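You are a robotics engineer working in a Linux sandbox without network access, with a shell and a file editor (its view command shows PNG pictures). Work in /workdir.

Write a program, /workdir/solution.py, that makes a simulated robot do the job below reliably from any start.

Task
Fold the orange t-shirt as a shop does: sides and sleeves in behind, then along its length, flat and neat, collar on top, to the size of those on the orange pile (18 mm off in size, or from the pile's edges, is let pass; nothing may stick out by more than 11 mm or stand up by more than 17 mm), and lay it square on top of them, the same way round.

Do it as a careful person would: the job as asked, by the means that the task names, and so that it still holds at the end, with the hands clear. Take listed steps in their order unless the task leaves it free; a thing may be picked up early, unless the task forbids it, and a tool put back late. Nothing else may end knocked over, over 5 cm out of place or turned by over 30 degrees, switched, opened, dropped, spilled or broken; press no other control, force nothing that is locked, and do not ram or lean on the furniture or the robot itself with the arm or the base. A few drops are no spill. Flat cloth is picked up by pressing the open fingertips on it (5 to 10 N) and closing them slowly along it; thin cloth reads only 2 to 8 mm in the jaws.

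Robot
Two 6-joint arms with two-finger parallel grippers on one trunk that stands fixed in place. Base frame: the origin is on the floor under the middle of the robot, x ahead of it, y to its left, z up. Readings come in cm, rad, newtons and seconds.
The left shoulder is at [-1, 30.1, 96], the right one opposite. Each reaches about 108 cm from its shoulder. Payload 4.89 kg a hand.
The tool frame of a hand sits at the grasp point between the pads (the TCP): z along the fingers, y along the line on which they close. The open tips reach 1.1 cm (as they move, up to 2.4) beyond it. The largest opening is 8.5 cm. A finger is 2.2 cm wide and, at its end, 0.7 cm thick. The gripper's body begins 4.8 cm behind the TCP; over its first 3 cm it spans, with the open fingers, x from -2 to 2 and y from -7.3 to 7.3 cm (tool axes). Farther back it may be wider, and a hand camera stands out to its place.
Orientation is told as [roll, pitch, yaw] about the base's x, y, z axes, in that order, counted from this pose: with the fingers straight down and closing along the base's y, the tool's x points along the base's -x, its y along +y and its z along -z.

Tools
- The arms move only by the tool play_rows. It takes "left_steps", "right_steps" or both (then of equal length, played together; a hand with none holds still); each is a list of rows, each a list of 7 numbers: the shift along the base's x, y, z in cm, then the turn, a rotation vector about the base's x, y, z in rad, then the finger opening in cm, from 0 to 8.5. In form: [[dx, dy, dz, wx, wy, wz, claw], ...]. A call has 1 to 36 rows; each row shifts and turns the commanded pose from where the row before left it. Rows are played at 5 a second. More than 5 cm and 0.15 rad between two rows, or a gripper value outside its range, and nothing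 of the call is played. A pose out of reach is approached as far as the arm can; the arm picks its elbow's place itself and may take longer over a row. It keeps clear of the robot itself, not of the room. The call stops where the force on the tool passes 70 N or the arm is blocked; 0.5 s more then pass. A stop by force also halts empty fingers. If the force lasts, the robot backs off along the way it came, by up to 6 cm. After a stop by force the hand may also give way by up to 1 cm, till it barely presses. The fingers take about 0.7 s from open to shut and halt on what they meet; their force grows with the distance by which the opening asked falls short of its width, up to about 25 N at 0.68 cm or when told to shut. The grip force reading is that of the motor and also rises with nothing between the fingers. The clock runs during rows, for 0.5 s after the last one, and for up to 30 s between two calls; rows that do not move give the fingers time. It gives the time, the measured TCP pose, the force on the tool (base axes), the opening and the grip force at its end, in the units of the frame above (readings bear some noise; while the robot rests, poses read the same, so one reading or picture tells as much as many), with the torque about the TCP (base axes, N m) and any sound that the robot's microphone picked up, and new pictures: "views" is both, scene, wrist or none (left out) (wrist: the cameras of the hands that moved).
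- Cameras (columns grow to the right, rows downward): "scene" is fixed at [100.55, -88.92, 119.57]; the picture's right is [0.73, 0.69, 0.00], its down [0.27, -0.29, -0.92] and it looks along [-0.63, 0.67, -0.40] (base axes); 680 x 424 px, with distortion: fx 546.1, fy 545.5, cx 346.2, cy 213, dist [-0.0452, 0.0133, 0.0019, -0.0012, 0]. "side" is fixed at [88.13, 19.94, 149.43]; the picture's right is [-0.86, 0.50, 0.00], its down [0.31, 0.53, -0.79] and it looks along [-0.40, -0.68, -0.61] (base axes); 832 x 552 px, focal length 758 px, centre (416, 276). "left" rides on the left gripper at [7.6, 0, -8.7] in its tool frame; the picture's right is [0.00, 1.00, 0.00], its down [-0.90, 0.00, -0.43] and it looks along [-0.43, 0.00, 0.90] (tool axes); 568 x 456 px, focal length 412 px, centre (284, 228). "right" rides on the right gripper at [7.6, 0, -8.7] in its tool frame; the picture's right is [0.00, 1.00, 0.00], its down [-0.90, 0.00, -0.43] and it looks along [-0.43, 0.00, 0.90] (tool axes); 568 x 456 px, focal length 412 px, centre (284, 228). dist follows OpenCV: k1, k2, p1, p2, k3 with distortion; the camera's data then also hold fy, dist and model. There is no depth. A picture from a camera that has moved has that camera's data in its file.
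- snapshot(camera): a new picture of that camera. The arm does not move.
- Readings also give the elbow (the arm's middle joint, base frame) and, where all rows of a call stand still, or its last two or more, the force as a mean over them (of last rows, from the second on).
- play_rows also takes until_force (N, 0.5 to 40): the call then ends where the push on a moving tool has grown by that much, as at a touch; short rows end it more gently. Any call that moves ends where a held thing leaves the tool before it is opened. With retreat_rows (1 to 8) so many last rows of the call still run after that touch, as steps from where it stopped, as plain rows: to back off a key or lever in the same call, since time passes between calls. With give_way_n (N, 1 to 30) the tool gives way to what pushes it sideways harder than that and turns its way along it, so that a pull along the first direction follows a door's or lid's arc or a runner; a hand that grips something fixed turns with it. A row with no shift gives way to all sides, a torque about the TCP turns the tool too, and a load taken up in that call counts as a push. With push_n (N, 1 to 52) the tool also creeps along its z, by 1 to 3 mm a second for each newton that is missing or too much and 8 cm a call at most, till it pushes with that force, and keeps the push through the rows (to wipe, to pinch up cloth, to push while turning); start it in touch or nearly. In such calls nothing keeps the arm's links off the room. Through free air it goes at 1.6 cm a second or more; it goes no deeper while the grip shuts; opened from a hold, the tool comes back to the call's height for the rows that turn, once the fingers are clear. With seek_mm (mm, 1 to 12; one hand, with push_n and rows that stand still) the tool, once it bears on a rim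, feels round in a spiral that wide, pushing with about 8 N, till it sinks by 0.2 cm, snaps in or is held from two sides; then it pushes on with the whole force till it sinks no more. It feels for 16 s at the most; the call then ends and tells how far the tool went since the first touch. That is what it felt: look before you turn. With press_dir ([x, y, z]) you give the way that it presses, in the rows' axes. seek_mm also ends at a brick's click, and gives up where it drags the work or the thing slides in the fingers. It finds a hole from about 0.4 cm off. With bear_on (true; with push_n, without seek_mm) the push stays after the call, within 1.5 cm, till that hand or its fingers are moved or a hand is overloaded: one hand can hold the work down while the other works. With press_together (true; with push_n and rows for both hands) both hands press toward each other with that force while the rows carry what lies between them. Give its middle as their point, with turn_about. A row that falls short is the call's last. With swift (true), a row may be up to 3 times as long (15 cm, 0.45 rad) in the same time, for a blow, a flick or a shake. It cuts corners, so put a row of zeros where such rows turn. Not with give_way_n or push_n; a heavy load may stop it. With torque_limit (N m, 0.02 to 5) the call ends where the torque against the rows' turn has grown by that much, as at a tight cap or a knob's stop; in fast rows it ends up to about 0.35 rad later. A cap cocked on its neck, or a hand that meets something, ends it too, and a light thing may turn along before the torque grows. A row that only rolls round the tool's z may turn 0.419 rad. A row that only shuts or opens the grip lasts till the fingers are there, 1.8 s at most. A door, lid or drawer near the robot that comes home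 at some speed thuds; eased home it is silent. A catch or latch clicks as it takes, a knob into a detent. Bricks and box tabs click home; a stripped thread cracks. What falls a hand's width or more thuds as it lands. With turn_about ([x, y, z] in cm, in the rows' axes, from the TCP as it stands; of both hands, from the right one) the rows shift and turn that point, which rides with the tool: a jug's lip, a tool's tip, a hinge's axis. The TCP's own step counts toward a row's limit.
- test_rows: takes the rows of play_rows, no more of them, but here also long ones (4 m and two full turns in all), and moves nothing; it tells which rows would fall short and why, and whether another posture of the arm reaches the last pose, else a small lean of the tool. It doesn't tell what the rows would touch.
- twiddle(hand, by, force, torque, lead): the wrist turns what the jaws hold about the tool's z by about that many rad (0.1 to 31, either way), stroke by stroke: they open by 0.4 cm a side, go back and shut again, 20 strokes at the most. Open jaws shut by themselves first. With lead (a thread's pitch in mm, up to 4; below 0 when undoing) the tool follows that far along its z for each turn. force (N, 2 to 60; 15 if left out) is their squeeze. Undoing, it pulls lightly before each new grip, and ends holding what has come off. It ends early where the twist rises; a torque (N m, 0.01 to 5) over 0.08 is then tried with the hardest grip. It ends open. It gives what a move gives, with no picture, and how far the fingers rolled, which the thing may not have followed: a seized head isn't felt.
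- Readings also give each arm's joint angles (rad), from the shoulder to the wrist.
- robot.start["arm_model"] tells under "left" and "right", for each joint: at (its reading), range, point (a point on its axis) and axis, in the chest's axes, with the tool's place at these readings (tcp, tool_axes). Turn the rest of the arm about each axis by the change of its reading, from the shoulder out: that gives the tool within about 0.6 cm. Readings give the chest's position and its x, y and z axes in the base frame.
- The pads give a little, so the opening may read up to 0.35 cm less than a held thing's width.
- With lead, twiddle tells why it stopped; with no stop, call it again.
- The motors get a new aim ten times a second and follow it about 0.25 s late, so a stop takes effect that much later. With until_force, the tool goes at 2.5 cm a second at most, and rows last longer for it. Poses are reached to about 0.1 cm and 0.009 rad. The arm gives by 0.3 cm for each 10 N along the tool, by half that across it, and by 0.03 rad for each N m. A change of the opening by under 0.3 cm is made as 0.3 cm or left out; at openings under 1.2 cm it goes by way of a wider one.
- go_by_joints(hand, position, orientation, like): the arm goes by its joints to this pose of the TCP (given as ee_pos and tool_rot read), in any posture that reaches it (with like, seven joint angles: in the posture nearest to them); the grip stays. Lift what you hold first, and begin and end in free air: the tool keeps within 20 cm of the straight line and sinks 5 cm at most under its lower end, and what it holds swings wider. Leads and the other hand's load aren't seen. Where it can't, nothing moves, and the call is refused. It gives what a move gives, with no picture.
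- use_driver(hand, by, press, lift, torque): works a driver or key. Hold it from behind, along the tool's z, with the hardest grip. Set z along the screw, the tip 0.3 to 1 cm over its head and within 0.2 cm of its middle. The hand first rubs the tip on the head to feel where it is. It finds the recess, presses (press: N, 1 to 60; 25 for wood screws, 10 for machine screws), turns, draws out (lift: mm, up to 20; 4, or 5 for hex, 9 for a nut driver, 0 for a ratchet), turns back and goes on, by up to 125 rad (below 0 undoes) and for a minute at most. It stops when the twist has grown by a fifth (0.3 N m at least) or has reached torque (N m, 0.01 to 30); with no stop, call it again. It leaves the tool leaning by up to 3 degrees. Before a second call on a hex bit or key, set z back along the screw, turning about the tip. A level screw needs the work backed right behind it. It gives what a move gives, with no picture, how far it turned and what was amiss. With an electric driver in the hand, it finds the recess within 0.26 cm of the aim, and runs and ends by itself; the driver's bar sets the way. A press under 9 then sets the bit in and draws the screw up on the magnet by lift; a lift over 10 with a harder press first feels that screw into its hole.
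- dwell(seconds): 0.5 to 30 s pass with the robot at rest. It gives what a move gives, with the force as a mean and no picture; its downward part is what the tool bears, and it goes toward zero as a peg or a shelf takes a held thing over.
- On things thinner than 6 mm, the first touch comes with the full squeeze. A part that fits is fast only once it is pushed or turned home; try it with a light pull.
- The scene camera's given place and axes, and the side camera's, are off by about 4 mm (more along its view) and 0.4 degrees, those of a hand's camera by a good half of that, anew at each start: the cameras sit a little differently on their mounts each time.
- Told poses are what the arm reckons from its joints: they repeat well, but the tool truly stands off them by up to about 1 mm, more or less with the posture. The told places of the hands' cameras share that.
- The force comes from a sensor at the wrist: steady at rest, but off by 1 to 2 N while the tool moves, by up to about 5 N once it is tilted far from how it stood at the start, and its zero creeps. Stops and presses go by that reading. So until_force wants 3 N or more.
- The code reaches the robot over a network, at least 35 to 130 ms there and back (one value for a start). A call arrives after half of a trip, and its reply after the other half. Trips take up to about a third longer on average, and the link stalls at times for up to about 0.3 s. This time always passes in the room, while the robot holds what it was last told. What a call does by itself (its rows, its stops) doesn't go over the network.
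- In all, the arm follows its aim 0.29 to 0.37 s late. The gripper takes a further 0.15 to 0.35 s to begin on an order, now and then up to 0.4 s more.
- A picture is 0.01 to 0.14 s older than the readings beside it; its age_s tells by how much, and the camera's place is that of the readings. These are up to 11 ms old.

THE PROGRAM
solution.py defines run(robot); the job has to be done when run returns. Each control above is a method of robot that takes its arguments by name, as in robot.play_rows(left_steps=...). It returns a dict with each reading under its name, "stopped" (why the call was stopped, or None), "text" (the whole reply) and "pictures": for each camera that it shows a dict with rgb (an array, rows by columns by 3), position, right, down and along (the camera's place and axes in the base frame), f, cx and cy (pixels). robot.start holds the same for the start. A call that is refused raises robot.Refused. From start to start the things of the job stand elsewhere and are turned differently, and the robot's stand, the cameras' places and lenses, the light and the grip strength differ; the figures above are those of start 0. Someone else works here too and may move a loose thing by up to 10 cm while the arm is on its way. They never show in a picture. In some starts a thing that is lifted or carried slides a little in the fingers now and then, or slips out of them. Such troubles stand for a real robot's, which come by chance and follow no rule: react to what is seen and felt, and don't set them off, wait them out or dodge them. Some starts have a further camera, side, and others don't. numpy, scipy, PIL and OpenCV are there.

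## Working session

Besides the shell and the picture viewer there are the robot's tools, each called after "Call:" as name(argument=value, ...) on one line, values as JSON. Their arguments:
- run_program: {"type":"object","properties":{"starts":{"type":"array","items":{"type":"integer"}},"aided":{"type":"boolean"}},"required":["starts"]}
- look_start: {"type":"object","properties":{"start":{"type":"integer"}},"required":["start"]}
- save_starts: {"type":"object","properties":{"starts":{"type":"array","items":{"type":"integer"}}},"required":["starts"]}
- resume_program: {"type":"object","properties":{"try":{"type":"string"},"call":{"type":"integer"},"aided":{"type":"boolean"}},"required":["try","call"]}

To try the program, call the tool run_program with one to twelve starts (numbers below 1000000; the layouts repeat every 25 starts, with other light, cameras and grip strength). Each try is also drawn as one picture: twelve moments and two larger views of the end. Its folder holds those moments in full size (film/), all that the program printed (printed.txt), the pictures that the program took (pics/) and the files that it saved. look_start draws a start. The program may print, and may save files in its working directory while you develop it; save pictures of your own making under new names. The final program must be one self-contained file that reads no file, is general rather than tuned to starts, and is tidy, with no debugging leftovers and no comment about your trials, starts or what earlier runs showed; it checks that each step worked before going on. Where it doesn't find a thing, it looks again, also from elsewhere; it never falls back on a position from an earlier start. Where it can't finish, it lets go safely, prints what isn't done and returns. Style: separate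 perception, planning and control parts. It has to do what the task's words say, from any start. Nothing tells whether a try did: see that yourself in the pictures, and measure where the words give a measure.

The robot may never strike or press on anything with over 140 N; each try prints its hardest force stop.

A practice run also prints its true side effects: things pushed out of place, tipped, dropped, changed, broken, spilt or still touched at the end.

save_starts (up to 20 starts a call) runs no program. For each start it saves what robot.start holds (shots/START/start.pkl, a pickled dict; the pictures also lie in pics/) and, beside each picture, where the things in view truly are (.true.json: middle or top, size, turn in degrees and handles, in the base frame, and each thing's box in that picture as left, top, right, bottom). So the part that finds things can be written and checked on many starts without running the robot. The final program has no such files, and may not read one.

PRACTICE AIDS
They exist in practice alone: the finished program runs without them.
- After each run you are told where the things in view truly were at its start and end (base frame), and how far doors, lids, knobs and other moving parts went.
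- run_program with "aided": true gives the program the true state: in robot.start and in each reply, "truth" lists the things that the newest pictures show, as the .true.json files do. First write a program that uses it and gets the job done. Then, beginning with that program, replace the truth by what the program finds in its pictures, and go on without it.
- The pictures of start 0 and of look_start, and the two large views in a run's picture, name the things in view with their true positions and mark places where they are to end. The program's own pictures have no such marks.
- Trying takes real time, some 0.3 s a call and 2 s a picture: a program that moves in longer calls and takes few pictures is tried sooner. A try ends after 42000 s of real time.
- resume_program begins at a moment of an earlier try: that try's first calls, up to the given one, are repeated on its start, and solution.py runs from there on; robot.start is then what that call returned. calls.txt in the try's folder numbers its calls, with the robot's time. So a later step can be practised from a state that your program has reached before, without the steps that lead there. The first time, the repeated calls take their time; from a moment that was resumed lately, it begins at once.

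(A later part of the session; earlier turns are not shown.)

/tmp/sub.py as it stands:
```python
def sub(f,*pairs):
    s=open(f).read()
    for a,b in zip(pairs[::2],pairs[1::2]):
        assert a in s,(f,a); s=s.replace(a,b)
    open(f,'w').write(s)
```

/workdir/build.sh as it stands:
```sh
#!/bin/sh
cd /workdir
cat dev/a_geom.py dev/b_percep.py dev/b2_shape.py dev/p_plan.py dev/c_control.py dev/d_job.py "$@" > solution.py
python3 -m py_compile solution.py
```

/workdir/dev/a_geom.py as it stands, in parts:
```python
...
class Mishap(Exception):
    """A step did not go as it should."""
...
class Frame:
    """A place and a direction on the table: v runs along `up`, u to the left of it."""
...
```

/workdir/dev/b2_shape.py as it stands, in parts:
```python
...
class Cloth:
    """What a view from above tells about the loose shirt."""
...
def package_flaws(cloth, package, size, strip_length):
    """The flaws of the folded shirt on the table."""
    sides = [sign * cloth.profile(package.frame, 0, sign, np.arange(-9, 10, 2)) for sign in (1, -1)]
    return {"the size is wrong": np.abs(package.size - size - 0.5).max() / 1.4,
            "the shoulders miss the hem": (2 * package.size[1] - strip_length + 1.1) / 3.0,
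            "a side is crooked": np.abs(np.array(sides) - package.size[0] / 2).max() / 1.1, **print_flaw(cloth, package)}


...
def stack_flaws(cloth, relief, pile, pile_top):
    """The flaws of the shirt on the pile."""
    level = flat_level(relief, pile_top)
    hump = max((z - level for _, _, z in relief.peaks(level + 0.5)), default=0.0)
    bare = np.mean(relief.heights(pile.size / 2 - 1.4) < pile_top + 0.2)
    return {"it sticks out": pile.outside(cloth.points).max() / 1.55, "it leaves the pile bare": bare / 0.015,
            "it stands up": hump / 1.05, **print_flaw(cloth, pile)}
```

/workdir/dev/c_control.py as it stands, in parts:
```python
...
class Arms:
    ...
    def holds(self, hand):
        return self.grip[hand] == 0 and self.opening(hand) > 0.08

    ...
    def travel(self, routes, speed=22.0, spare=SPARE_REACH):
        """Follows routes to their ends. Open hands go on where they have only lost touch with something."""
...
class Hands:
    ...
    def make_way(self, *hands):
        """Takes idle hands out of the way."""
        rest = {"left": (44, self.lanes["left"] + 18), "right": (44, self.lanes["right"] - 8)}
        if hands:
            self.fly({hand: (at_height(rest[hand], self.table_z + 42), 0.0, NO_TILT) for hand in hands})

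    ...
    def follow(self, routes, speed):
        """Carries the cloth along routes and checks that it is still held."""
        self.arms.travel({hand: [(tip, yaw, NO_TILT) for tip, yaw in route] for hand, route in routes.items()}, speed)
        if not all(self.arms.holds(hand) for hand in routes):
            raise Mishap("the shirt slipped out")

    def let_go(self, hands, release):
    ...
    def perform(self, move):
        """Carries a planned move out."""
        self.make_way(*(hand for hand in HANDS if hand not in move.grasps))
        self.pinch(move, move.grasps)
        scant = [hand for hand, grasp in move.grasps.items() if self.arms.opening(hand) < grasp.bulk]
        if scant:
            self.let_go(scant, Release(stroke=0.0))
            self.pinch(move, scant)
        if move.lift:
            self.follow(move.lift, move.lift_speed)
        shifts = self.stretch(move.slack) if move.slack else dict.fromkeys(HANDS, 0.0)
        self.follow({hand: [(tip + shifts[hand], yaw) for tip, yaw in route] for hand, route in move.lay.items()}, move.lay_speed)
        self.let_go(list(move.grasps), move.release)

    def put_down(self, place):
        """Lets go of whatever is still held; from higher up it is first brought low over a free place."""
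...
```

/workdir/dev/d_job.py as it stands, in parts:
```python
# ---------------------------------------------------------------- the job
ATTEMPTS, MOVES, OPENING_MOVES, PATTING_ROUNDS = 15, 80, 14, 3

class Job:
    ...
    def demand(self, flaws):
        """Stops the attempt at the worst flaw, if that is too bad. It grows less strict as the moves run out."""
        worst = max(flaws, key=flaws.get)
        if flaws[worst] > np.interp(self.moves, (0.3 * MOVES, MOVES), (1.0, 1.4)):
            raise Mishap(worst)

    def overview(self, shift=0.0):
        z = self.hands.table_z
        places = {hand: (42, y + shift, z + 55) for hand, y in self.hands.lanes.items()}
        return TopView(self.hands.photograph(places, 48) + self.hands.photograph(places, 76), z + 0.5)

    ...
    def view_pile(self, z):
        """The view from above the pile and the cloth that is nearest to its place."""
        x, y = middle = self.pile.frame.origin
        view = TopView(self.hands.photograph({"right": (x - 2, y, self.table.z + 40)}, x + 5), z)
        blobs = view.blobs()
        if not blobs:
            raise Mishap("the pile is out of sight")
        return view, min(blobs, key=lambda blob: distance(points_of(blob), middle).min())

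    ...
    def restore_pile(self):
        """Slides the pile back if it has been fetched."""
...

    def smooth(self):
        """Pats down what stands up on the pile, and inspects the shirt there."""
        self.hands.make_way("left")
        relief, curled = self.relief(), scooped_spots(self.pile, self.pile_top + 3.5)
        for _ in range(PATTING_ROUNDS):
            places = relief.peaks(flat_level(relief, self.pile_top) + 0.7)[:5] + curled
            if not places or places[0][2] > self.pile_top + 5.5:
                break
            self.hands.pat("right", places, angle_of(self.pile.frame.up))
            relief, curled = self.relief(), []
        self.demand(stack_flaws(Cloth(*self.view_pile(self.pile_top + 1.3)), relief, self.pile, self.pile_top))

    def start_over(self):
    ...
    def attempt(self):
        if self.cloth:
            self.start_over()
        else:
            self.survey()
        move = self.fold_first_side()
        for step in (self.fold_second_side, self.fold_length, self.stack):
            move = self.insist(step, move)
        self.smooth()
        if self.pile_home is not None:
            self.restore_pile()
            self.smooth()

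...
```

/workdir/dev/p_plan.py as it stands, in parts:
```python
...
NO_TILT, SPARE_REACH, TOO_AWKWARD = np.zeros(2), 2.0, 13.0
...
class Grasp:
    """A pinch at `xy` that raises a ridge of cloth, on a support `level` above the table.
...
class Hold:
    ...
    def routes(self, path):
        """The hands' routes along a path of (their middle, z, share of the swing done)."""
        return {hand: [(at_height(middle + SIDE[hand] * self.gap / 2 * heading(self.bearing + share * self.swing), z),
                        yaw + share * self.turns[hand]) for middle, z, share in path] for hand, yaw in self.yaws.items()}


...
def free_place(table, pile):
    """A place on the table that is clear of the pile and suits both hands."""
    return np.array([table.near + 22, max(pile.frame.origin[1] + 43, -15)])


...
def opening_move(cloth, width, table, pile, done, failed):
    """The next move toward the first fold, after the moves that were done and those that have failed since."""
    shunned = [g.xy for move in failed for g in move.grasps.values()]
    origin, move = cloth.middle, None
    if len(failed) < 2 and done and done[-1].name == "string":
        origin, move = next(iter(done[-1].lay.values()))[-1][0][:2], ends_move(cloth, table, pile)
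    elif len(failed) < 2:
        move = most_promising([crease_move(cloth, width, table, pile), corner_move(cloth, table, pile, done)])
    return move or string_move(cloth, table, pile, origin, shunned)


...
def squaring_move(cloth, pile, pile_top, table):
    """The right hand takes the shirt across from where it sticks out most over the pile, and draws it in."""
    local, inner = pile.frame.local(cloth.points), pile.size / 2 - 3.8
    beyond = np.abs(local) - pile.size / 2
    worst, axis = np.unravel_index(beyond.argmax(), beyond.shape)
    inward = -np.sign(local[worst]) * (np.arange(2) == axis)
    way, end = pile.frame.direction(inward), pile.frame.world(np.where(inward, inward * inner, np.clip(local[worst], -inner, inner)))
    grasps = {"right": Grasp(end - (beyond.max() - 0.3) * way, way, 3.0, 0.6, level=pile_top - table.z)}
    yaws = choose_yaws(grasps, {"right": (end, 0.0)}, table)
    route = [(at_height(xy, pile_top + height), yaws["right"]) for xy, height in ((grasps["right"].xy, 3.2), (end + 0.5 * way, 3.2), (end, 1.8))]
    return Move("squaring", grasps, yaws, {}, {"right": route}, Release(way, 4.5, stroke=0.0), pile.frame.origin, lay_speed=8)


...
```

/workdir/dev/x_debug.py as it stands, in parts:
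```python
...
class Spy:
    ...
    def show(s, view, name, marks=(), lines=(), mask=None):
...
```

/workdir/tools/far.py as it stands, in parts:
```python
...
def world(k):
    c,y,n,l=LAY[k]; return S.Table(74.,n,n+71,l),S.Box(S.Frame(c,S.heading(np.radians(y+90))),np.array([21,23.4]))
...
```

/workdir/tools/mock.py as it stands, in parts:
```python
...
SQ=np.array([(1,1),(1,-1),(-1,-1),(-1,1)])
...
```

```bash
cd /workdir && cat dev/b_percep.py; cat dev/x_debug.py dev/f_full.py dev/f_nudge0.py /tmp/tail.py; cat tools/mock.py
```

```text
# ---------------------------------------------------------------- perception
CELL = 0.25
MAP_X, MAP_Y = (12.0, 124.0), (-112.0, 96.0)
MAP_SHAPE = (int((MAP_X[1] - MAP_X[0]) / CELL), int((MAP_Y[1] - MAP_Y[0]) / CELL))


def cell_to_xy(rows, cols):
    return np.stack([MAP_X[1] - np.asarray(rows) * CELL, MAP_Y[1] - np.asarray(cols) * CELL], -1)


def xy_to_cell(xy):
    xy = np.asarray(xy, float)
    return (MAP_X[1] - xy[..., 0]) / CELL, (MAP_Y[1] - xy[..., 1]) / CELL


MAP_XY = cell_to_xy(*np.indices(MAP_SHAPE))


def project(picture, points):
    offset = np.asarray(points, float) - picture["position"]
    depth = np.maximum(offset @ picture["along"], 1e-3)
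    u = picture["f"] * (offset @ picture["right"]) / depth + picture["cx"]
    v = picture["f"] * (offset @ picture["down"]) / depth + picture["cy"]
    return np.clip(np.stack([u, v], -1) - 0.5, -10, 2000).astype(np.float32)


def clear_of_fingers(picture):
    """The pixels of a hand camera that the open fingers don't cover."""
    height, width = picture["rgb"].shape[:2]
    clear = np.ones((height, width), np.uint8)
    outline = np.array([(-0.32, 0.125), (-0.44, 0.125), (-0.8, 0.45), (-0.8, 0.7), (-0.44, 0.7), (-0.305, 0.3)])
    for side in (1, -1):
        corners = outline * (side, 1) * picture["f"] + (picture["cx"], picture["cy"])
        cv2.fillPoly(clear, [corners.astype(np.int32)], 0)
    clear[:2] = clear[-2:] = clear[:, :2] = clear[:, -2:] = 0
    return clear


def flatten(picture, z):
    """A hand camera's picture laid on the level plane z, and how steeply it sees each cell."""
    points = at_height(MAP_XY, z)
    pixels = project(picture, points)
    rgb = cv2.remap(np.asarray(picture["rgb"]), pixels, None, cv2.INTER_LINEAR)
    seen = cv2.remap(clear_of_fingers(picture), pixels, None, cv2.INTER_NEAREST)
    offset = picture["position"] - points
    return rgb, seen * offset[..., 2] / np.linalg.norm(offset, axis=-1)


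def orange(rgb):
    r, g, b = np.moveaxis(cv2.GaussianBlur(rgb, (0, 0), 0.6).astype(np.float32), -1, 0)
    return (r - g > 0.17 * (r + g)) & (r - b > 0.3 * (r + b)) & (r > 28)


def disc(radius):
    size = 2 * int(round(radius / CELL)) + 1
    return cv2.getStructuringElement(cv2.MORPH_ELLIPSE, (size, size))


def grown(mask, radius):
    change = cv2.dilate if radius > 0 else cv2.erode
    return change(mask.astype(np.uint8), disc(abs(radius))) > 0


class TopView:
    """The table from above, joined from hand-camera pictures."""

    def __init__(self, pictures, z):
        self.layers, steepness = map(np.array, zip(*(flatten(p, z) for p in pictures)))
        self.rgb = np.take_along_axis(self.layers, steepness.argmax(0)[None, ..., None], 0)[0]
        self.covered = steepness > 0
        self.seen = self.covered.any(0)
        self.rgb[~self.seen] = 0
        self.orange = orange(self.rgb) & self.seen
        self.pale = self.seen & (self.rgb[..., 2] > 0.6 * self.rgb[..., 0])

    def blobs(self, without=False, least_area=120.0):
        """The patches of orange cloth, largest first."""
        labels, _ = ndimage.label(grown(grown(self.orange > without, 0.3), -0.3))
        areas = np.bincount(labels.ravel()) * CELL ** 2
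        return [ndimage.binary_fill_holes(labels == i) for i in np.argsort(-areas) if i and areas[i] > least_area]

    def shows_all_of(self, mask):
        return self.seen[grown(mask, 0.75)].all()

    def misses(self, box):
        """Whether bare table shows where a box of cloth should be."""
        return (self.seen & ~self.orange & (box.outside(MAP_XY) < -3)).sum() * CELL ** 2 > 25


def points_of(mask):
    return MAP_XY[mask]


def table_bounds(view, inside):
    """Near, far and left edge of the light table top round a place on it; None for one that isn't seen."""
    brightness = np.log(np.array([cv2.GaussianBlur(layer.mean(2), (0, 0), 1.0) for layer in view.layers]) + 5)
    brightness[~np.array([grown(seen & ~grown(view.orange, 3), -1) for seen in view.covered])] = np.nan
    row, col = (int(c) for c in xy_to_cell(inside))

    def edge(lanes, start, step):
        drops = (lanes - np.roll(lanes, -6 * step, 0)).reshape(len(lanes), -1)
        score = np.array([np.nanmedian(drop) if np.isfinite(drop).sum() > 30 else 0 for drop in drops])
        index = np.arange(start, len(score) - 7 if step > 0 else 7, step)
        hits = np.flatnonzero(score[index] > 0.12)
        if not len(hits):
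            return None
        first = index[hits[0]:hits[0] + 8]
        return first[score[first].argmax()] + 3 * step

    lengthwise = np.moveaxis(brightness[:, :, max(col - 120, 0):col + 80], 1, 0)
    crosswise = np.moveaxis(brightness[:, max(row - 60, 0):row + 80], 2, 0)
    edges = ((MAP_X, edge(lengthwise, row, 1)), (MAP_X, edge(lengthwise, row, -1)), (MAP_Y, edge(crosswise, col, -1)))
    return [None if cell is None else limits[1] - cell * CELL for limits, cell in edges]


def weave_of(picture):
    """The fine pattern in a hand camera's picture."""
    grey = np.log(np.asarray(picture["rgb"], np.float32)[..., :2].sum(2) + 10)
    return (cv2.GaussianBlur(grey, (0, 0), 0.5) - cv2.GaussianBlur(grey, (0, 0), 3)) * clear_of_fingers(picture)


class Relief:
    """The heights of the orange cloth round a frame's origin, found by matching its weave between pictures."""
    STEP, REACH = 0.125, 18.0

    def __init__(self, pictures, frame, lowest, highest):
        axis = np.arange(-self.REACH, self.REACH, self.STEP)
        self.uv = np.stack(np.meshgrid(axis, axis, indexing="ij"), -1)
        self.xy, self.pictures = frame.world(self.uv), pictures
        levels, weaves = np.arange(lowest, highest, 0.1), [weave_of(p) for p in pictures]
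        agreement = np.array([self.agreement(weaves, z) for z in levels])
        self.z = ndimage.median_filter(levels[agreement.argmax(0)], 5)
        inside = [cv2.erode(orange(np.asarray(p["rgb"])).astype(np.uint8), np.ones((5, 5), np.uint8)) | 1 - clear_of_fingers(p)
                  for p in pictures]
        self.known = (agreement.max(0) > 0.3) & np.all(self.laid(inside, self.z), 0)

    def laid(self, images, z):
        return [cv2.remap(image, project(p, at_height(self.xy, z)), None, cv2.INTER_LINEAR) for image, p in zip(images, self.pictures)]

    def agreement(self, weaves, z):
        """How well the pictures agree about each cell if it lies at the level z: 1 is fully."""
        def blur(image, radius):
            return cv2.GaussianBlur(image, (0, 0), radius / self.STEP) + 1e-7

        layers = [layer / np.sqrt(blur(layer ** 2, 0.4) + 1e-6) for layer in self.laid(weaves, z)]
        return (blur(sum(layers) ** 2, 0.6) / blur(sum(layer ** 2 for layer in layers), 0.6) - 1) / (len(layers) - 1)

    def heights(self, half_size):
        """The known heights within a rectangle round the origin."""
        heights = self.z[self.known & (np.abs(self.uv) < half_size).all(-1)]
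        if len(heights) * self.STEP ** 2 < 20:
            raise Mishap("the cloth's height can't be seen")
        return heights

    def top(self):
        """The level of the cloth's top."""
        return np.median(self.heights(9))

    def peaks(self, level):
        """The places (x, y, z) that stand above a level, highest first."""
        z, places = ndimage.median_filter(np.where(self.known & (np.abs(self.uv) < 14).all(-1), self.z, 0), 5), []
        while z.max() > level:
            cell = np.unravel_index(z.argmax(), z.shape)
            near = distance(self.xy, self.xy[cell])
            places.append(at_height(self.xy[(near < 2) & (z > z[cell] - 0.25)].mean(0), z[cell]))
            z[near < 4.5] = 0
        return places

    def spot_above(self, level):
        """The place (x, y, z) deepest inside the cloth that lies above a level; None if there is hardly any."""
        raised = self.known & (self.z > level)
        share = cv2.GaussianBlur(raised.astype(np.float32), (0, 0), 3 / self.STEP) * raised
        cell = np.unravel_index(share.argmax(), share.shape)
        return at_height(self.xy[cell], self.z[cell]) if share[cell] > 0.25 else None


import time


class Spy:
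    """Development wrapper: logs every call."""
    def __init__(s, robot):
        s.r = robot; s.start = robot.start; s.t0 = time.time(); s.n = 0; s.truth = robot.start.get('truth'); s.Refused = robot.Refused; s.k = 0
        s.f = open('log.txt', 'w')
    def note(s, *a):
        print(*a, file=s.f, flush=True)
    def __getattr__(s, name):
        def call(**k):
            res = getattr(s.r, name)(**k); s.n += 1
            if res.get('truth'): s.truth = res['truth']
            if name == 'snapshot': s.note(f"#{s.n} snap {k['camera']}")
            elif name == 'test_rows': s.note(f"#{s.n} test", res['text'][:200])
            elif 'clock' in res:
                hs = [h for h in HANDS if h + '_steps' in k] or HANDS
                opts = {a: b for a, b in k.items() if not a.endswith('_steps')}
                s.note(f"#{s.n} [{time.time()-s.t0:.0f}s] t={res['clock']} n={len(k.get(hs[0]+'_steps',[]))}", opts or '', res['stopped'] or '',
                       *[f"{h[0].upper()}{np.round(res[h+'_ee_pos'],1).tolist()} {np.round(res[h+'_tool_rot'],2).tolist()} F{res[h+'_contact_force']} o{res[h+'_opening']} g{res[h+'_grip_force']}".replace(', ', ',') for h in hs],
                       *[l for l in res['text'].split('\n') if 'short' in l or 'sound' in l])
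            return res
        return call
    def shirt(s):
        return next((t for t in s.truth or [] if t['name'] == 'orange t-shirt'), None)
    def show(s, view, name, marks=(), lines=(), mask=None):
        im = np.ascontiguousarray(view.rgb[..., ::-1])
        s.k += 1
        cv2.imwrite(f'raw{s.k:02d}_{name}.png', im)
        t = s.shirt()
        if t:
            for p, l in zip(t['own_corners'] + [t['neck']], ['H', 'h', 'S', 's', 'N']):
                cv2.circle(im, s.px(p), 2, (255, 0, 0), -1); cv2.putText(im, l, s.px(p), 0, .45, (255, 0, 0), 1)
            s.note('  truth', s.k, name, {a: t[a] for a in ('own_corners', 'neck', 'top_z', 'lies_open', 'corners')})
        s.last = (f'top{s.k:02d}_{name}.png', im)
        s.add(marks, lines)
    def px(s, p):
        return tuple(int(round(float(c))) for c in xy_to_cell(np.asarray(p)[:2])[::-1])
    def add(s, marks=(), lines=(), colour=(255, 255, 0)):
        name, im = s.last
        for p in marks: cv2.circle(im, s.px(p), 4, (0, 255, 0), 1)
        for l in lines: cv2.polylines(im, [np.array([s.px(p) for p in l])], False, colour, 1)
        cv2.imwrite(name, im)


def dense(P, n=12):
    return np.vstack([a + (b - a) * np.linspace(0, 1, n)[:, None] for a, b in zip(P, np.roll(P, -1, 0))])


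def spy(robot):
    global SPY
    SPY = Spy(robot); SPY.step = 'survey'; SPY.piles = None; SPY.view = None

    def hook(cls, name, before=None, after=None):
        old = getattr(cls, name)
        def new(self, *a, **k):
            if before: before(self, *a, **k)
            r = old(self, *a, **k)
            if after: after(self, r, *a, **k)
            return r
        setattr(cls, name, new)

    def viewed(v, *a, **k):
        SPY.view = v
        piles = [(t['centre'][:2], t['yaw']) for t in SPY.truth or [] if t['name'].startswith('folded')]
        if piles and piles != SPY.piles: SPY.note('  TRUEPILE', piles); SPY.piles = piles

    def looked(j, r, *a, **k):
        spreading = SPY.step in ('ends', 'cuffs', 'side', 'hem')
        if spreading:
            flat, cr = j.cloth.drapes; d = flat if flat.match > cr[0].match - .02 else cr[0]
        SPY.show(SPY.view, SPY.step.replace(' ', ''), lines=[d.place(dense(OUTLINE))] if spreading else [])
        SPY.note('  LOOK', SPY.k, SPY.step, 'area', round(j.cloth.mask.sum() * CELL ** 2), *(('flat', round(flat.match, 3), 'creased', round(cr[0].match, 3), 'face_up', j.cloth.face_up(d), 'FLAT' if j.cloth.flat_frame else '') if spreading else ()))

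    def moving(h, move):
        SPY.step = move.name
        SPY.note('MOVE', move.name, {n: (g.xy.round(1).tolist(), move.lay[n][-1][0].round(1).tolist()) for n, g in move.grasps.items()}, 'way', np.round(move.release.way, 2), 'slack', round(move.slack, 1))
        if hasattr(SPY, 'last'):
            SPY.add(lines=[np.array([g.xy + normal_of(g.ridge) * g.opening / 2, g.xy - normal_of(g.ridge) * g.opening / 2, g.xy, g.xy + g.ridge]) - np.array(g.sweep) * g.opening / 2 for g in move.grasps.values()], colour=(0, 255, 0))

    def locating(j, up, low, high):
        c = j.cloth; f = c.locate(up, low, high)
        SPY.note('  LOCATE', f.origin.round(1), round(np.degrees(angle_of(f.up)), 1), 'match', round(c.match(f, low, high), 3))
        for sg in (1, -1): SPY.note('    side', sg, c.profile(f, 0, sg, range(2, 45, 4)).round(1).tolist())
        for sg in (1, -1): SPY.note('    end', sg, c.profile(f, 1, sg, range(-9, 10, 3)).round(1).tolist())
        SPY.add(lines=[f.world(np.clip(dense(OUTLINE), (low, -9), (high, 99)))])

    def relieved(j, r):
        SPY.rk = SPY.__dict__.get('rk', 0) + 1
        paint = cv2.applyColorMap(np.clip((r.z - r.top() + 2.5) / 4.5 * 255, 0, 255).astype(np.uint8), cv2.COLORMAP_TURBO) * r.known[..., None]
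        rgb = r.laid([np.asarray(p['rgb']) for p in r.pictures], np.where(r.known, r.z, r.top() - 1))[1][..., ::-1]
        cv2.imwrite(f'relief{SPY.rk:02d}_{SPY.step.replace(" ", "")}.png', np.hstack([a.swapaxes(0, 1)[::-1, ::-1] for a in (rgb, paint)]))
        SPY.note('  RELIEF', SPY.rk, 'top', round(r.top(), 2), 'peaks', [(j.pile.frame.local(p[:2]).round().tolist(), round(float(p[2]), 1)) for p in r.peaks(r.top() + .6)], 'known', round(r.known.sum() * r.STEP ** 2), 'true top', (SPY.shirt() or {}).get('top_z'))

    def piled(j, r, z):
        if SPY.step in ('stack', 'squaring'):
            pile = j.pile
            SPY.show(r[0], 'placed', lines=[pile.frame.world(np.array([(1, 1), (1, -1), (-1, -1), (-1, 1), (1, 1)]) * pile.size / 2)])
            report_box(Cloth(*r), pile)
            t = SPY.shirt()
            if t: SPY.note('  TRUE corners in pile frame', pile.frame.local(np.array(t['corners'])[:, :2]).round(1).tolist(), 'neck', pile.frame.local(t['neck'][:2]).round(1), t['neck'][2], 'top', t['top_z'])

    def failing(h, place):
        import sys
        SPY.note('PUTDOWN', sys.exc_info()[1])

    hook(TopView, '__init__', after=viewed)
    hook(Job, 'locate', before=locating); hook(Job, 'look', after=looked); hook(Job, 'relief', after=relieved); hook(Job, 'view_pile', after=piled)
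    hook(Job, 'demand', before=lambda j, flaws: SPY.note('  DEMAND', j.moves, {k: round(float(v), 2) for k, v in flaws.items()}))
    hook(Job, 'find_pile', after=lambda j, r: SPY.note('  PILE', r, j.pile.frame.origin.round(1), round(np.degrees(angle_of(j.pile.frame.up)) - 90, 1), j.pile.size.round(1), 'top', round(j.pile_top, 2), j.table))
    hook(Cloth, 'box', after=lambda c, b, up: report_box(c, b))
    hook(Hands, 'perform', before=moving); hook(Hands, 'put_down', before=failing)
    return SPY


def report_box(c, b):
    f = b.frame
    SPY.note('  BOX', f.origin.round(1), round(np.degrees(angle_of(f.up)), 1), b.size.round(1))
    for sg in (1, -1): SPY.note('    side', sg, c.profile(f, 0, sg, range(-10, 11, 2)).round(1).tolist())
    for sg in (1, -1): SPY.note('    end', sg, c.profile(f, 1, sg, range(-9, 10, 3)).round(1).tolist())


plain_run = run


MOVES = 24


def run(robot):
    robot = spy(robot)
    old = Job.demand
    def demand(j, flaws):
        n, j.moves = j.moves, 0
        try: old(j, flaws)
        finally: j.moves = n
    Job.demand = demand
    plain_run(robot)


def run(robot):
    robot = spy(robot); SPY.step = 'stack'
    j = Job(robot)
    j.table = Table(74.05, 35.75, 106.75, 59.75); j.hands.table_z = 74.05; j.hands.lanes = {"left": 20, "right": -25}
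    j.pile = Box(Frame((64.5, -41.1), heading(np.radians(-22.8))), np.array([20.8, 23.3])); j.pile_top = 78.09
    def see():
        c = Cloth(*j.view_pile(j.pile_top + 1.3)); SPY.note('OUT', j.pile.outside(c.points).max()); return c
    def push(p):
        SPY.note('PUSH', j.pile.frame.local(p.edge[:2]), p); j.hands.push("right", p); return see()
    c = see(); f = j.pile.frame
    j.hands.perform(squaring_move(c, j.pile, j.pile_top, j.table)); c = see()
    for p in ((0, -13.6), (0, 13.8), (12.4, 10)):
        c.points = f.world([p]); j.hands.perform(squaring_move(c, j.pile, j.pile_top, j.table)); c = see()
    try: j.smooth()
    except Mishap as m: print(m)
"""Kinematic stand-in for the robot; the table picture follows what the job means to do."""
import sys,os,pickle,time; sys.path.insert(0,'/workdir')
import numpy as np, cv2
from scipy.spatial.transform import Rotation as R
import solution as S
L={0:((76,-80),-77,46,20),1:((59,-34.4),-112,25.75,65.5),3:((57,-37.2),-99,30.75,55),4:((49.4,-38.6),-85,20.5,59.75),6:((82.6,-29.9),-84,46,68),7:((50.9,-16),-117,21,75),8:((41.6,-20.6),-92,20.75,69.75),12:((80.7,-10.3),-65,46,80),17:((64.8,-41.2),-113,35.5,59.75),21:((65.4,-46),-98,35,55),9:((65.1,-18.1),-109,30,73)}
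class Refused(Exception): pass
class Mock:
    Refused=Refused
    def __init__(s,k):
        s.c,s.yaw,s.near,s.left=L[k]
        s.p={'left':np.array([53.,s.left-42,101]),'right':np.array([56.,s.left-85,105])}; s.R={h:R.identity() for h in s.p}; s.o={h:8.5 for h in s.p}
        s.clock=0; s.start=s.reply(); s.start['pictures']={}; s.worst=0
        s.paint(); s.show(S.Frame((s.near+32,s.c[1]+36),(1,0)).world([(0,13),(6,3),(12,0),(5,-5),(0,-11),(-5,-3),(-11,2),(-4,5)]))
    def paint(s):
        s.base=np.full((*S.MAP_SHAPE,3),60,np.uint8); s.fill(s.base,[(s.near,s.left),(s.near+72,s.left),(s.near+72,s.left-130),(s.near,s.left-130)],(200,190,175))
        f=S.Frame(s.c,S.heading(np.radians(s.yaw+90))); s.fill(s.base,f.world(np.array([(1,1),(1,-1),(-1,-1),(-1,1)])*(10.3,11.6)),(200,90,30))
        for r in (4,5,6): cv2.polylines(s.base,[s.px(f.world((0,11.6)+r*S.heading(np.linspace(np.pi,2*np.pi,20))))],False,(150,60,20),1)
    def px(s,P): return np.stack(S.xy_to_cell(P)[::-1],-1).round().astype(np.int32)
    def fill(s,im,P,c): cv2.fillPoly(im,[s.px(P)],c)
    def show(s,P,crown=None):
        s.shown=P,crown; s.im=s.base.copy(); s.fill(s.im,P,(200,90,30))
        if crown is not None: s.fill(s.im,crown+np.array([(4,4),(4,-4),(-4,-4),(-4,4)]),(210,200,190))
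    def reply(s):
        d={'stopped':None,'text':'every row is in reach','clock':round(s.clock,1),'pictures':{}}
        for h in s.p:
            d.update({h+'_ee_pos':s.p[h].tolist(),h+'_tool_rot':s.R[h].as_euler('xyz').tolist(),h+'_contact_force':[0,0,6*(s.p[h][2]<83)],h+'_opening':max(s.o[h],.3),h+'_grip_force':40 if s.o[h]==0 else 0})
        return d
    def play_rows(s,left_steps=None,right_steps=None,**k):
        if left_steps and right_steps: assert len(left_steps)==len(right_steps)
        for h,rows in (('left',left_steps),('right',right_steps)):
            if not rows: continue
            assert 1<=len(rows)<=36
            for r in rows:
                assert np.linalg.norm(r[:3])<=5 and np.linalg.norm(r[3:6])<=.15 and 0<=r[6]<=8.5,r
                s.p[h]=s.p[h]+r[:3]; s.R[h]=R.from_rotvec(r[3:6])*s.R[h]; s.o[h]=r[6]
            n=len(rows)
        s.clock+=n/5+.6
        d=s.reply()
        if 'until_force' in k and any(r and r[0][2]<0 for r in (left_steps,right_steps)):
            for h,rows in (('left',left_steps),('right',right_steps)):
                fl=76.3+4.1*(np.linalg.norm(s.p[h][:2]-s.c)<8)
                if rows and s.p[h][2]<fl: s.p[h][2]=fl; d=s.reply(); d['stopped']='touch'
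        return d
    def test_rows(s,**k): return {'text':'every row is in reach','stopped':None}
    def dwell(s,**k): return s.reply()
    def snapshot(s,camera):
        d=s.reply()
        if camera in s.p:
            A=s.R[camera].as_matrix()@np.diag([-1,1,-1]); c=dict(position=s.p[camera]+A@[7.6,0,-8.7],right=A@[0,1,0],down=A@[-.903,0,-.43],along=A@[-.43,0,.903],f=412.,cx=284.,cy=228.)
            v,u=np.indices((456,568)); ray=c['along']+((u+.5-284)/412)[...,None]*c['right']+((v+.5-228)/412)[...,None]*c['down']
            z=77 if s.p[camera][2]<118 and camera=='right' else 74.6
            P=c['position']+ray*((z-c['position'][2])/ray[...,2])[...,None]; r,cc=S.xy_to_cell(P[...,:2])
            c['rgb']=cv2.remap(s.im,cc.astype(np.float32),r.astype(np.float32),cv2.INTER_LINEAR); d['pictures']={camera:c}
        return d
k=int(sys.argv[1]); m=Mock(k); O=S.OUTLINE; st={}
def dense(P,n=12): return np.vstack([a+(b-a)*np.linspace(0,1,n)[:,None] for a,b in zip(P,np.roll(P,-1,0))])
SQ=np.array([(1,1),(1,-1),(-1,-1),(-1,1)])
p0=S.Hands.perform
def perform(h,mv):
    p0(h,mv); end=np.mean([r[-1][0][:2] for r in mv.lay.values()],0); drag=np.array(mv.release.way)
    if mv.name=='string': m.show(S.Frame(end,-drag).world([(0,-2),(9,30),(0,50),(-9,30)]))
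    elif mv.name in('ends','cuffs','side'): m.show(S.Frame(end-34*drag,drag).world(np.clip(dense(O),(-99,0),(99,34))))
    elif mv.name=='hem': f=S.Frame(end+2*drag,-drag); m.show(f.world(O),f.world(S.PRINT_MIDDLE))
    elif mv.name=='crease':
        a=S.normal_of(drag); up=a*np.sign(-a[0]); sg=np.sign(drag@S.normal_of(up)); st['f']=f=S.Frame(end-22*up-10.2*drag,up)
        m.show(f.world(np.clip(dense(O),(-99 if sg>0 else -10.2,0),(10.2 if sg>0 else 99,99))))
    elif mv.name=='side fold': m.show(st['f'].world(np.clip(dense(O),(-10.2,0),(10.2,99))))
    elif mv.name=='drawing': st['f']=f=S.Frame(mv.outcome-23.5*mv.up,mv.up); m.show(f.world(np.clip(dense(O),(-10.2,0),(10.2,99))))
    elif mv.name=='length fold': f=S.Frame(end+3.4*drag,-drag); m.show(f.world(SQ*(10.4,11.6)+(0,11.6)),f.world((0,18)))
    else: m.show(S.Frame(end-7*drag,drag).world(SQ*(10.4,11.9)),end-12*drag)
S.Hands.perform=perform
pu0=S.Hands.push
def push(h,hand,box,way,length):
    pu0(h,hand,box,way,length); m.c=np.array(m.c)+way*length; P,cr=m.shown; on=np.linalg.norm(P.mean(0)-box.frame.origin)<8
    m.paint(); m.show(P+on*way*length,cr+on*way*length)
S.Hands.push=push
r0=S.Relief.__init__
def rinit(r,pics,frame,lo,hi):
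    r0(r,pics,frame,lo,lo+.3); r.z=np.full(r.z.shape,76.3 if lo<73.9 else 80.3); r.known=(np.abs(r.uv)<10).all(-1)
S.Relief.__init__=rinit
os.makedirs(f'/tmp/mock/m_start{k}',exist_ok=True); os.chdir(f'/tmp/mock/m_start{k}'); os.system('rm -f *')
t=time.time(); S.run(m); print('ok',k,round(m.clock),round(time.time()-t))
```

```bash
cd /workdir && head -c 1500 runs/042_start292/calls.txt; echo; ls runs/042_start292 | head -50; ls runs/042_start292/pics | head; cat tools/offline.py | head -40; cat tools/seq.sh; df -h /workdir | tail -1
```

```text
1 2.5 s play_rows
2 2.5 s snapshot
3 2.6 s snapshot
4 4.1 s play_rows
5 4.1 s snapshot
6 4.2 s snapshot
7 7.6 s play_rows
8 12.6 s play_rows
9 14.9 s play_rows
10 18.4 s play_rows
11 21.8 s play_rows
12 23.9 s play_rows
13 26.0 s play_rows
14 26.0 s snapshot
15 28.2 s play_rows
16 28.3 s snapshot
17 28.3 s snapshot
18 29.6 s play_rows
19 29.6 s snapshot
20 29.7 s snapshot
21 33.0 s play_rows
22 36.1 s play_rows
23 38.4 s play_rows
24 39.6 s play_rows
25 42.8 s play_rows
26 48.1 s play_rows
27 53.1 s play_rows
28 55.2 s play_rows
29 57.5 s play_rows
30 61.3 s play_rows
31 61.4 s snapshot
32 61.4 s snapshot
33 63.6 s play_rows
34 63.6 s snapshot
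35 63.7 s snapshot
36 69.1 s play_rows
37 71.2 s play_rows
38 72.5 s play_rows
39 78.8 s play_rows
40 82.8 s play_rows
41 85.0 s play_rows
42 89.0 s play_rows
43 91.5 s play_rows
44 93.8 s play_rows
45 97.6 s play_rows
46 97.6 s snapshot
47 97.7 s snapshot
48 99.0 s play_rows
49 99.0 s snapshot
50 99.1 s snapshot
51 110.7 s play_rows
52 112.8 s play_rows
53 114.0 s play_rows
54 115.5 s play_rows
55 120.8 s play_rows
56 122.8 s play_rows
57 128.3 s play_rows
58 130.6 s play_rows
59 132.9 s play_rows
60 138.2 s play_rows
61 138.3 s snapshot
62 138.3 s snapshot
63 139.6 s play_rows
64 139.7 s snapshot
65 139.8 s snapshot
66 150.9 s play_rows
67 153.0 s play_rows
68 154.4 s play_rows
69 160.8 s play_rows
70 165.6 s play_rows
71 167.2 s play_rows
72 171.9 s play_rows
73 174.3 s play_rows
74 176.6 s play_rows
75 181.1 s play_rows
76 181.1 s s
calls.txt
film
film.png
log.txt
pics
printed.txt
raw01_survey.png
raw02_string.png
raw03_ends.png
raw04_hem.png
raw05_hem.png
raw06_crease.png
raw07_sidefold.png
raw08_lengthfold.png
raw09_placed.png
raw10_unstack.png
raw11_string.png
raw12_ends.png
raw13_hem.png
raw14_string.png
raw15_ends.png
raw16_cuffs.png
raw17_hem.png
raw18_hem.png
raw19_crease.png
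raw20_sidefold.png
raw21_drawing.png
raw22_lengthfold.png
raw23_placed.png
raw24_unstack.png
raw25_string.png
raw26_string.png
raw27_ends.png
raw28_hem.png
raw29_side.png
raw30_hem.png
raw31_crease.png
raw32_sidefold.png
raw33_lengthfold.png
raw34_placed.png
relief01_stack.png
relief02_stack.png
relief03_stack.png
relief04_stack.png
relief05_stack.png
relief06_stack.png
relief07_stack.png
relief08_stack.png
relief09_stack.png
relief10_stack.png
000_left.json
000_left.png
000_right.json
000_right.png
000_scene.json
000_scene.png
000_side.json
000_side.png
002_left.json
002_left.png
import sys,re,glob,types; sys.path.insert(0,'/workdir')
import numpy as np, cv2, solution as S
def load(run,k):
    f=glob.glob(f'{run}/raw{k:02d}_*.png')[0]; rgb=np.ascontiguousarray(cv2.imread(f)[...,::-1])
    v=S.TopView.__new__(S.TopView); v.rgb=rgb; v.seen=rgb.any(-1); v.orange=S.orange(rgb)&v.seen; v.pale=v.seen&(rgb[...,2]>0.6*rgb[...,0])
    l=[l for l in open(run+'/log.txt') if l.startswith('  PILE True')][0]
    m=re.match(r'\s+PILE True \[\s*([-\d.]+)\s+([-\d.]+)\s*\] ([-\d.]+) \[\s*([-\d.]+)\s+([-\d.]+)\s*\]',l)
    pile=S.Box(S.Frame((float(m[1]),float(m[2])),S.heading(np.radians(float(m[3])+90))),np.array([float(m[4]),float(m[5])]))
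    table=S.Table(*[float(x) for x in re.findall(r'=(?:np.float64\()?([-\d.]+)',l)])
    return S.Cloth(v,v.blobs(pile.outside(S.MAP_XY)<3)[0]),table,pile
#!/bin/sh
for r in "$@"; do echo "== $r"; grep -E "^MOVE|LOOK|PUTDOWN|DEMAND" $r/log.txt | awk '/^MOVE/{printf "%s ", $2} /LOOK/{ if ($6=="flat") printf "(%s f%s c%s %s %s) ", $2,$7,$9,substr($11,1,1),$12; else if ($3!="string") printf "(%s) ",$2} /PUTDOWN/{printf "!PUT[%s] ", $3} END{print ""}'; done
/dev/vda        252G  3.8G   78G   5% /
```

```bash
cd /workdir && mkdir -p old/dev_046 && cp dev/*.py old/dev_046/ && cat > /tmp/e.py <<'EOF'
import sys; sys.path.insert(0,'/tmp')
from sub import sub
sub('dev/c_control.py',
'''        """Carries the cloth along routes and checks that it is still held."""
        self.arms.travel({hand: [(tip, yaw, NO_TILT) for tip, yaw in route] for hand, route in routes.items()}, speed)
        if not all(self.arms.holds(hand) for hand in routes):
            raise Mishap("the shirt slipped out")
''','''        """Carries the cloth along routes; the motion stops with a mishap if it leaves the fingers."""
        self.arms.travel({hand: [(tip, yaw, NO_TILT) for tip, yaw in route] for hand, route in routes.items()}, speed)
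''',
'''            self.follow(move.lift, move.lift_speed)
''','''            self.follow(move.lift, move.lift_speed)
            if not all(self.arms.holds(hand) for hand in move.grasps):
                raise Mishap("the shirt slipped out")
''')
sub('dev/p_plan.py',
'''    shunned = [g.xy for move in failed for g in move.grasps.values()]
''','''    shunned = [g.xy for move in failed + [move for move in done if move.name == "string"] for g in move.grasps.values()]
''',
'''    """The right hand takes the shirt across from where it sticks out most over the pile, and draws it in."""
    local, inner = pile.frame.local(cloth.points), pile.size / 2 - 3.8
    beyond = np.abs(local) - pile.size / 2
''','''    """The right hand takes the shirt across from where it overhangs the pile most, and draws it in.

    None if it lies square, or too far off for that."""
    local, inner = pile.frame.local(cloth.points), pile.size / 2 - 3.8
    beyond = np.abs(local) - pile.size / 2
    if not 1.4 < beyond.max() < 3.5:
        return None
''',
'''Grasp(end - (beyond.max() - 0.3) * way''','''Grasp(end - beyond.max() * way''')
sub('dev/b2_shape.py','''strip_length + 1.1) / 3.0,''','''strip_length + 1.1) / 3.6,''')
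sub('dev/d_job.py',
'''ATTEMPTS, MOVES, OPENING_MOVES, PATTING_ROUNDS = 15, 80, 14, 3''','''ATTEMPTS, MOVES, OPENING_MOVES, SQUARING_MOVES, PATTING_ROUNDS = 15, 80, 14, 3, 3''',
'''    def smooth(self):
        """Pats down what stands up on the pile, and inspects the shirt there."""
        self.hands.make_way("left")
        relief, curled''','''    def stacked(self):
        """The cloth on the pile."""
        return Cloth(*self.view_pile(self.pile_top + 1.3))

    def square(self):
        """Draws the shirt in where it overhangs the pile a little; returns whether it was touched."""
        for count in range(SQUARING_MOVES):
            move = squaring_move(self.stacked(), self.pile, self.pile_top, self.table)
            if not move:
                return count > 0
            try:
                self.hands.perform(move)
            except Mishap:
                self.hands.put_down(self.free_place())
        return True

    def smooth(self):
        """Pats down what stands up on the pile; returns the relief that remains."""
        relief, curled''',
'''        self.demand(stack_flaws(Cloth(*self.view_pile(self.pile_top + 1.3)), relief, self.pile, self.pile_top))
''','''        return relief

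    def neaten(self):
        """Makes the shirt lie square and flat on the pile, and inspects it there."""
        self.hands.make_way("left")
        self.square()
        relief = self.smooth()
        if self.square():
            relief = self.smooth()
        self.demand(stack_flaws(self.stacked(), relief, self.pile, self.pile_top))
''',
'''        self.smooth()
        if self.pile_home is not None:
            self.restore_pile()
            self.smooth()''','''        self.neaten()
        if self.pile_home is not None:
            self.restore_pile()
            self.neaten()''')
sub('tools/mock.py',"""    else: m.show(S.Frame(end-7*drag,drag).world(SQ*(10.4,11.9)),end-12*drag)""",
"""    elif mv.name=='squaring': P,cr=m.shown; m.show(P+1.2*drag,cr+1.2*drag)
    else: m.show(S.Frame(end-7*drag,drag).world(SQ*(10.4,11.9)+(2,0)),end-12*drag)""")
EOF
python3 /tmp/e.py && ./build.sh dev/x_debug.py dev/f_full.py && for k in 0 21; do python3 tools/mock.py $k & done; wait; grep -h -E "MOVE|DEMAND" /tmp/mock/m_start0/log.txt /tmp/mock/m_start21/log.txt | cut -c1-220
```

```text
The shirt lies folded on the pile.
ok 0 377 21
The shirt lies folded on the pile.
ok 21 295 22
MOVE string {'right': ([89.1, -43.9], [68.5, 7.0, 75.3])} way [0. 1.] slack 0.0
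MOVE ends {'left': ([68.5, 6.8], [91.0, 9.7, 75.3]), 'right': ([68.5, -41.1], [91.0, -37.7, 75.3])} way [1. 0.] slack 8.5
MOVE hem {'left': ([59.0, 1.6], [85.8, 11.3, 75.3]), 'right': ([59.0, -29.6], [101.2, -15.3, 75.3])} way [0.87 0.5 ] slack 0.8
MOVE crease {'left': ([87.6, 6.8], [94.4, -14.9, 75.3]), 'right': ([53.6, -12.7], [62.6, -37.1, 75.3])} way [ 0.57 -0.82] slack 2.5
  DEMAND 0 {'the outline is wrong': 0.05, 'the hem is crooked': 0.02, 'the right side is uneven': 0.1, 'the left fold is crooked': 0.07}
MOVE side fold {'left': ([80.7, 6.4], [86.2, -1.3, 75.5]), 'right': ([49.4, -4.9], [64.9, -27.0, 75.5])} way [ 0.57 -0.82] slack 0.0
  DEMAND 0 {'the outline is wrong': 0.05, 'the hem is crooked': 0.04, 'the right fold is crooked': 0.09, 'the left fold is crooked': 0.07}
MOVE length fold {'left': ([51.7, -22.1], [83.9, 0.4, 76.2]), 'right': ([61.5, -35.8], [93.4, -13.4, 76.2])} way [0.82 0.57] slack 0.0
  DEMAND 0 {'the size is wrong': 0.34, 'the shoulders miss the hem': 0.46, 'a side is crooked': 0.03, "the front isn't on top": 0.14}
  DEMAND 0 {'the size is wrong': 0.3, 'the shoulders miss the hem': 0.46, 'a side is crooked': 0.08, "the front isn't on top": 0.14}
MOVE stack {'left': ([83.2, -0.6], [74.3, -38.4, 80.3]), 'right': ([92.1, -13.5], [77.8, -53.6, 80.3])} way [0.97 0.23] slack 0.0
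MOVE squaring {'right': ([71.8, -52.0], [72.3, -53.7, 79.9])} way [ 0.23 -0.97] slack 0.0
  DEMAND 0 {'it sticks out': 0.39, 'it leaves the pile bare': 0.0, 'it stands up': 0.0, "the front isn't on top": 0.13}
  DEMAND 0 {'it sticks out': 0.41, 'it leaves the pile bare': 0.0, 'it stands up': 0.0, "the front isn't on top": 0.13}
MOVE string {'left': ([78.1, -9.9], [59.8, -19.0, 75.3])} way [ 0. -1.] slack 0.0
MOVE ends {'left': ([59.8, 28.8], [44.8, 31.7, 75.3]), 'right': ([59.8, -19.1], [44.8, -15.7, 75.3])} way [-1.  0.] slack 8.5
MOVE hem {'left': ([76.8, 23.6], [92.4, 18.3, 75.3]), 'right': ([76.8, -7.6], [77.1, -8.3, 75.3])} way [ 0.87 -0.5 ] slack 0.8
MOVE crease {'left': ([44.9, 16.1], [62.3, 46.9, 75.3]), 'right': ([78.9, -3.7], [87.2, 17.1, 75.3])} way [0.77 0.64] slack 2.5
  DEMAND 0 {'the outline is wrong': 0.11, 'the hem is crooked': 0.08, 'the right fold is crooked': 0.07, 'the left side is uneven': 0.06}
MOVE side fold {'left': ([41.2, 19.2], [62.3, 36.8, 75.5]), 'right': ([68.5, 0.2], [76.2, 6.6, 75.5])} way [0.77 0.64] slack 0.0
  DEMAND 0 {'the outline is wrong': 0.13, 'the hem is crooked': 0.07, 'the right fold is crooked': 0.14, 'the left fold is crooked': 0.1}
MOVE length fold {'left': ([60.7, 45.9], [86.0, 15.6, 76.2]), 'right': ([48.0, 35.1], [73.0, 5.1, 76.2])} way [ 0.64 -0.77] slack 0.0
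  DEMAND 0 {'the size is wrong': 0.45, 'the shoulders miss the hem': 0.35, 'a side is crooked': 0.09, "the front isn't on top": 0.14}
MOVE stack {'left': ([84.8, 16.1], [74.1, -39.2, 80.3]), 'right': ([72.7, 6.0], [71.9, -54.8, 80.3])} way [ 0.99 -0.14] slack 0.0
MOVE squaring {'right': ([64.9, -50.7], [64.7, -52.5, 79.9])} way [-0.14 -0.99] slack 0.0
  DEMAND 0 {'it sticks out': 0.36, 'it leaves the pile bare': 0.0, 'it stands up': 0.0, "the front isn't on top": 0.13}
```

```bash
cd /workdir && cat > /tmp/e.py <<'EOF'
import sys; sys.path.insert(0,'/tmp')
from sub import sub
sub('dev/d_job.py',
'''        blobs = view.blobs()
        if not blobs:
            raise Mishap("the pile is out of sight")
''','''        view = view if view.blobs() else self.overview()
        blobs = view.blobs()
        if not blobs:
            raise Mishap("the pile is out of sight")
''')
EOF
python3 /tmp/e.py && ./build.sh && for k in 6 12; do python3 tools/mock.py $k & done; wait; wc solution.py; awk 'length>140' solution.py | wc -l; python3 -m pyflakes solution.py 2>&1 | head; mkdir -p old/final_047 && cp solution.py dev/*.py old/final_047/
```

```text
The shirt lies folded on the pile.
ok 12 297 12
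The shirt lies folded on the pile.
ok 6 294 20
 1770 10379 85435 solution.py
2
python3.13: No module named pyflakes
```

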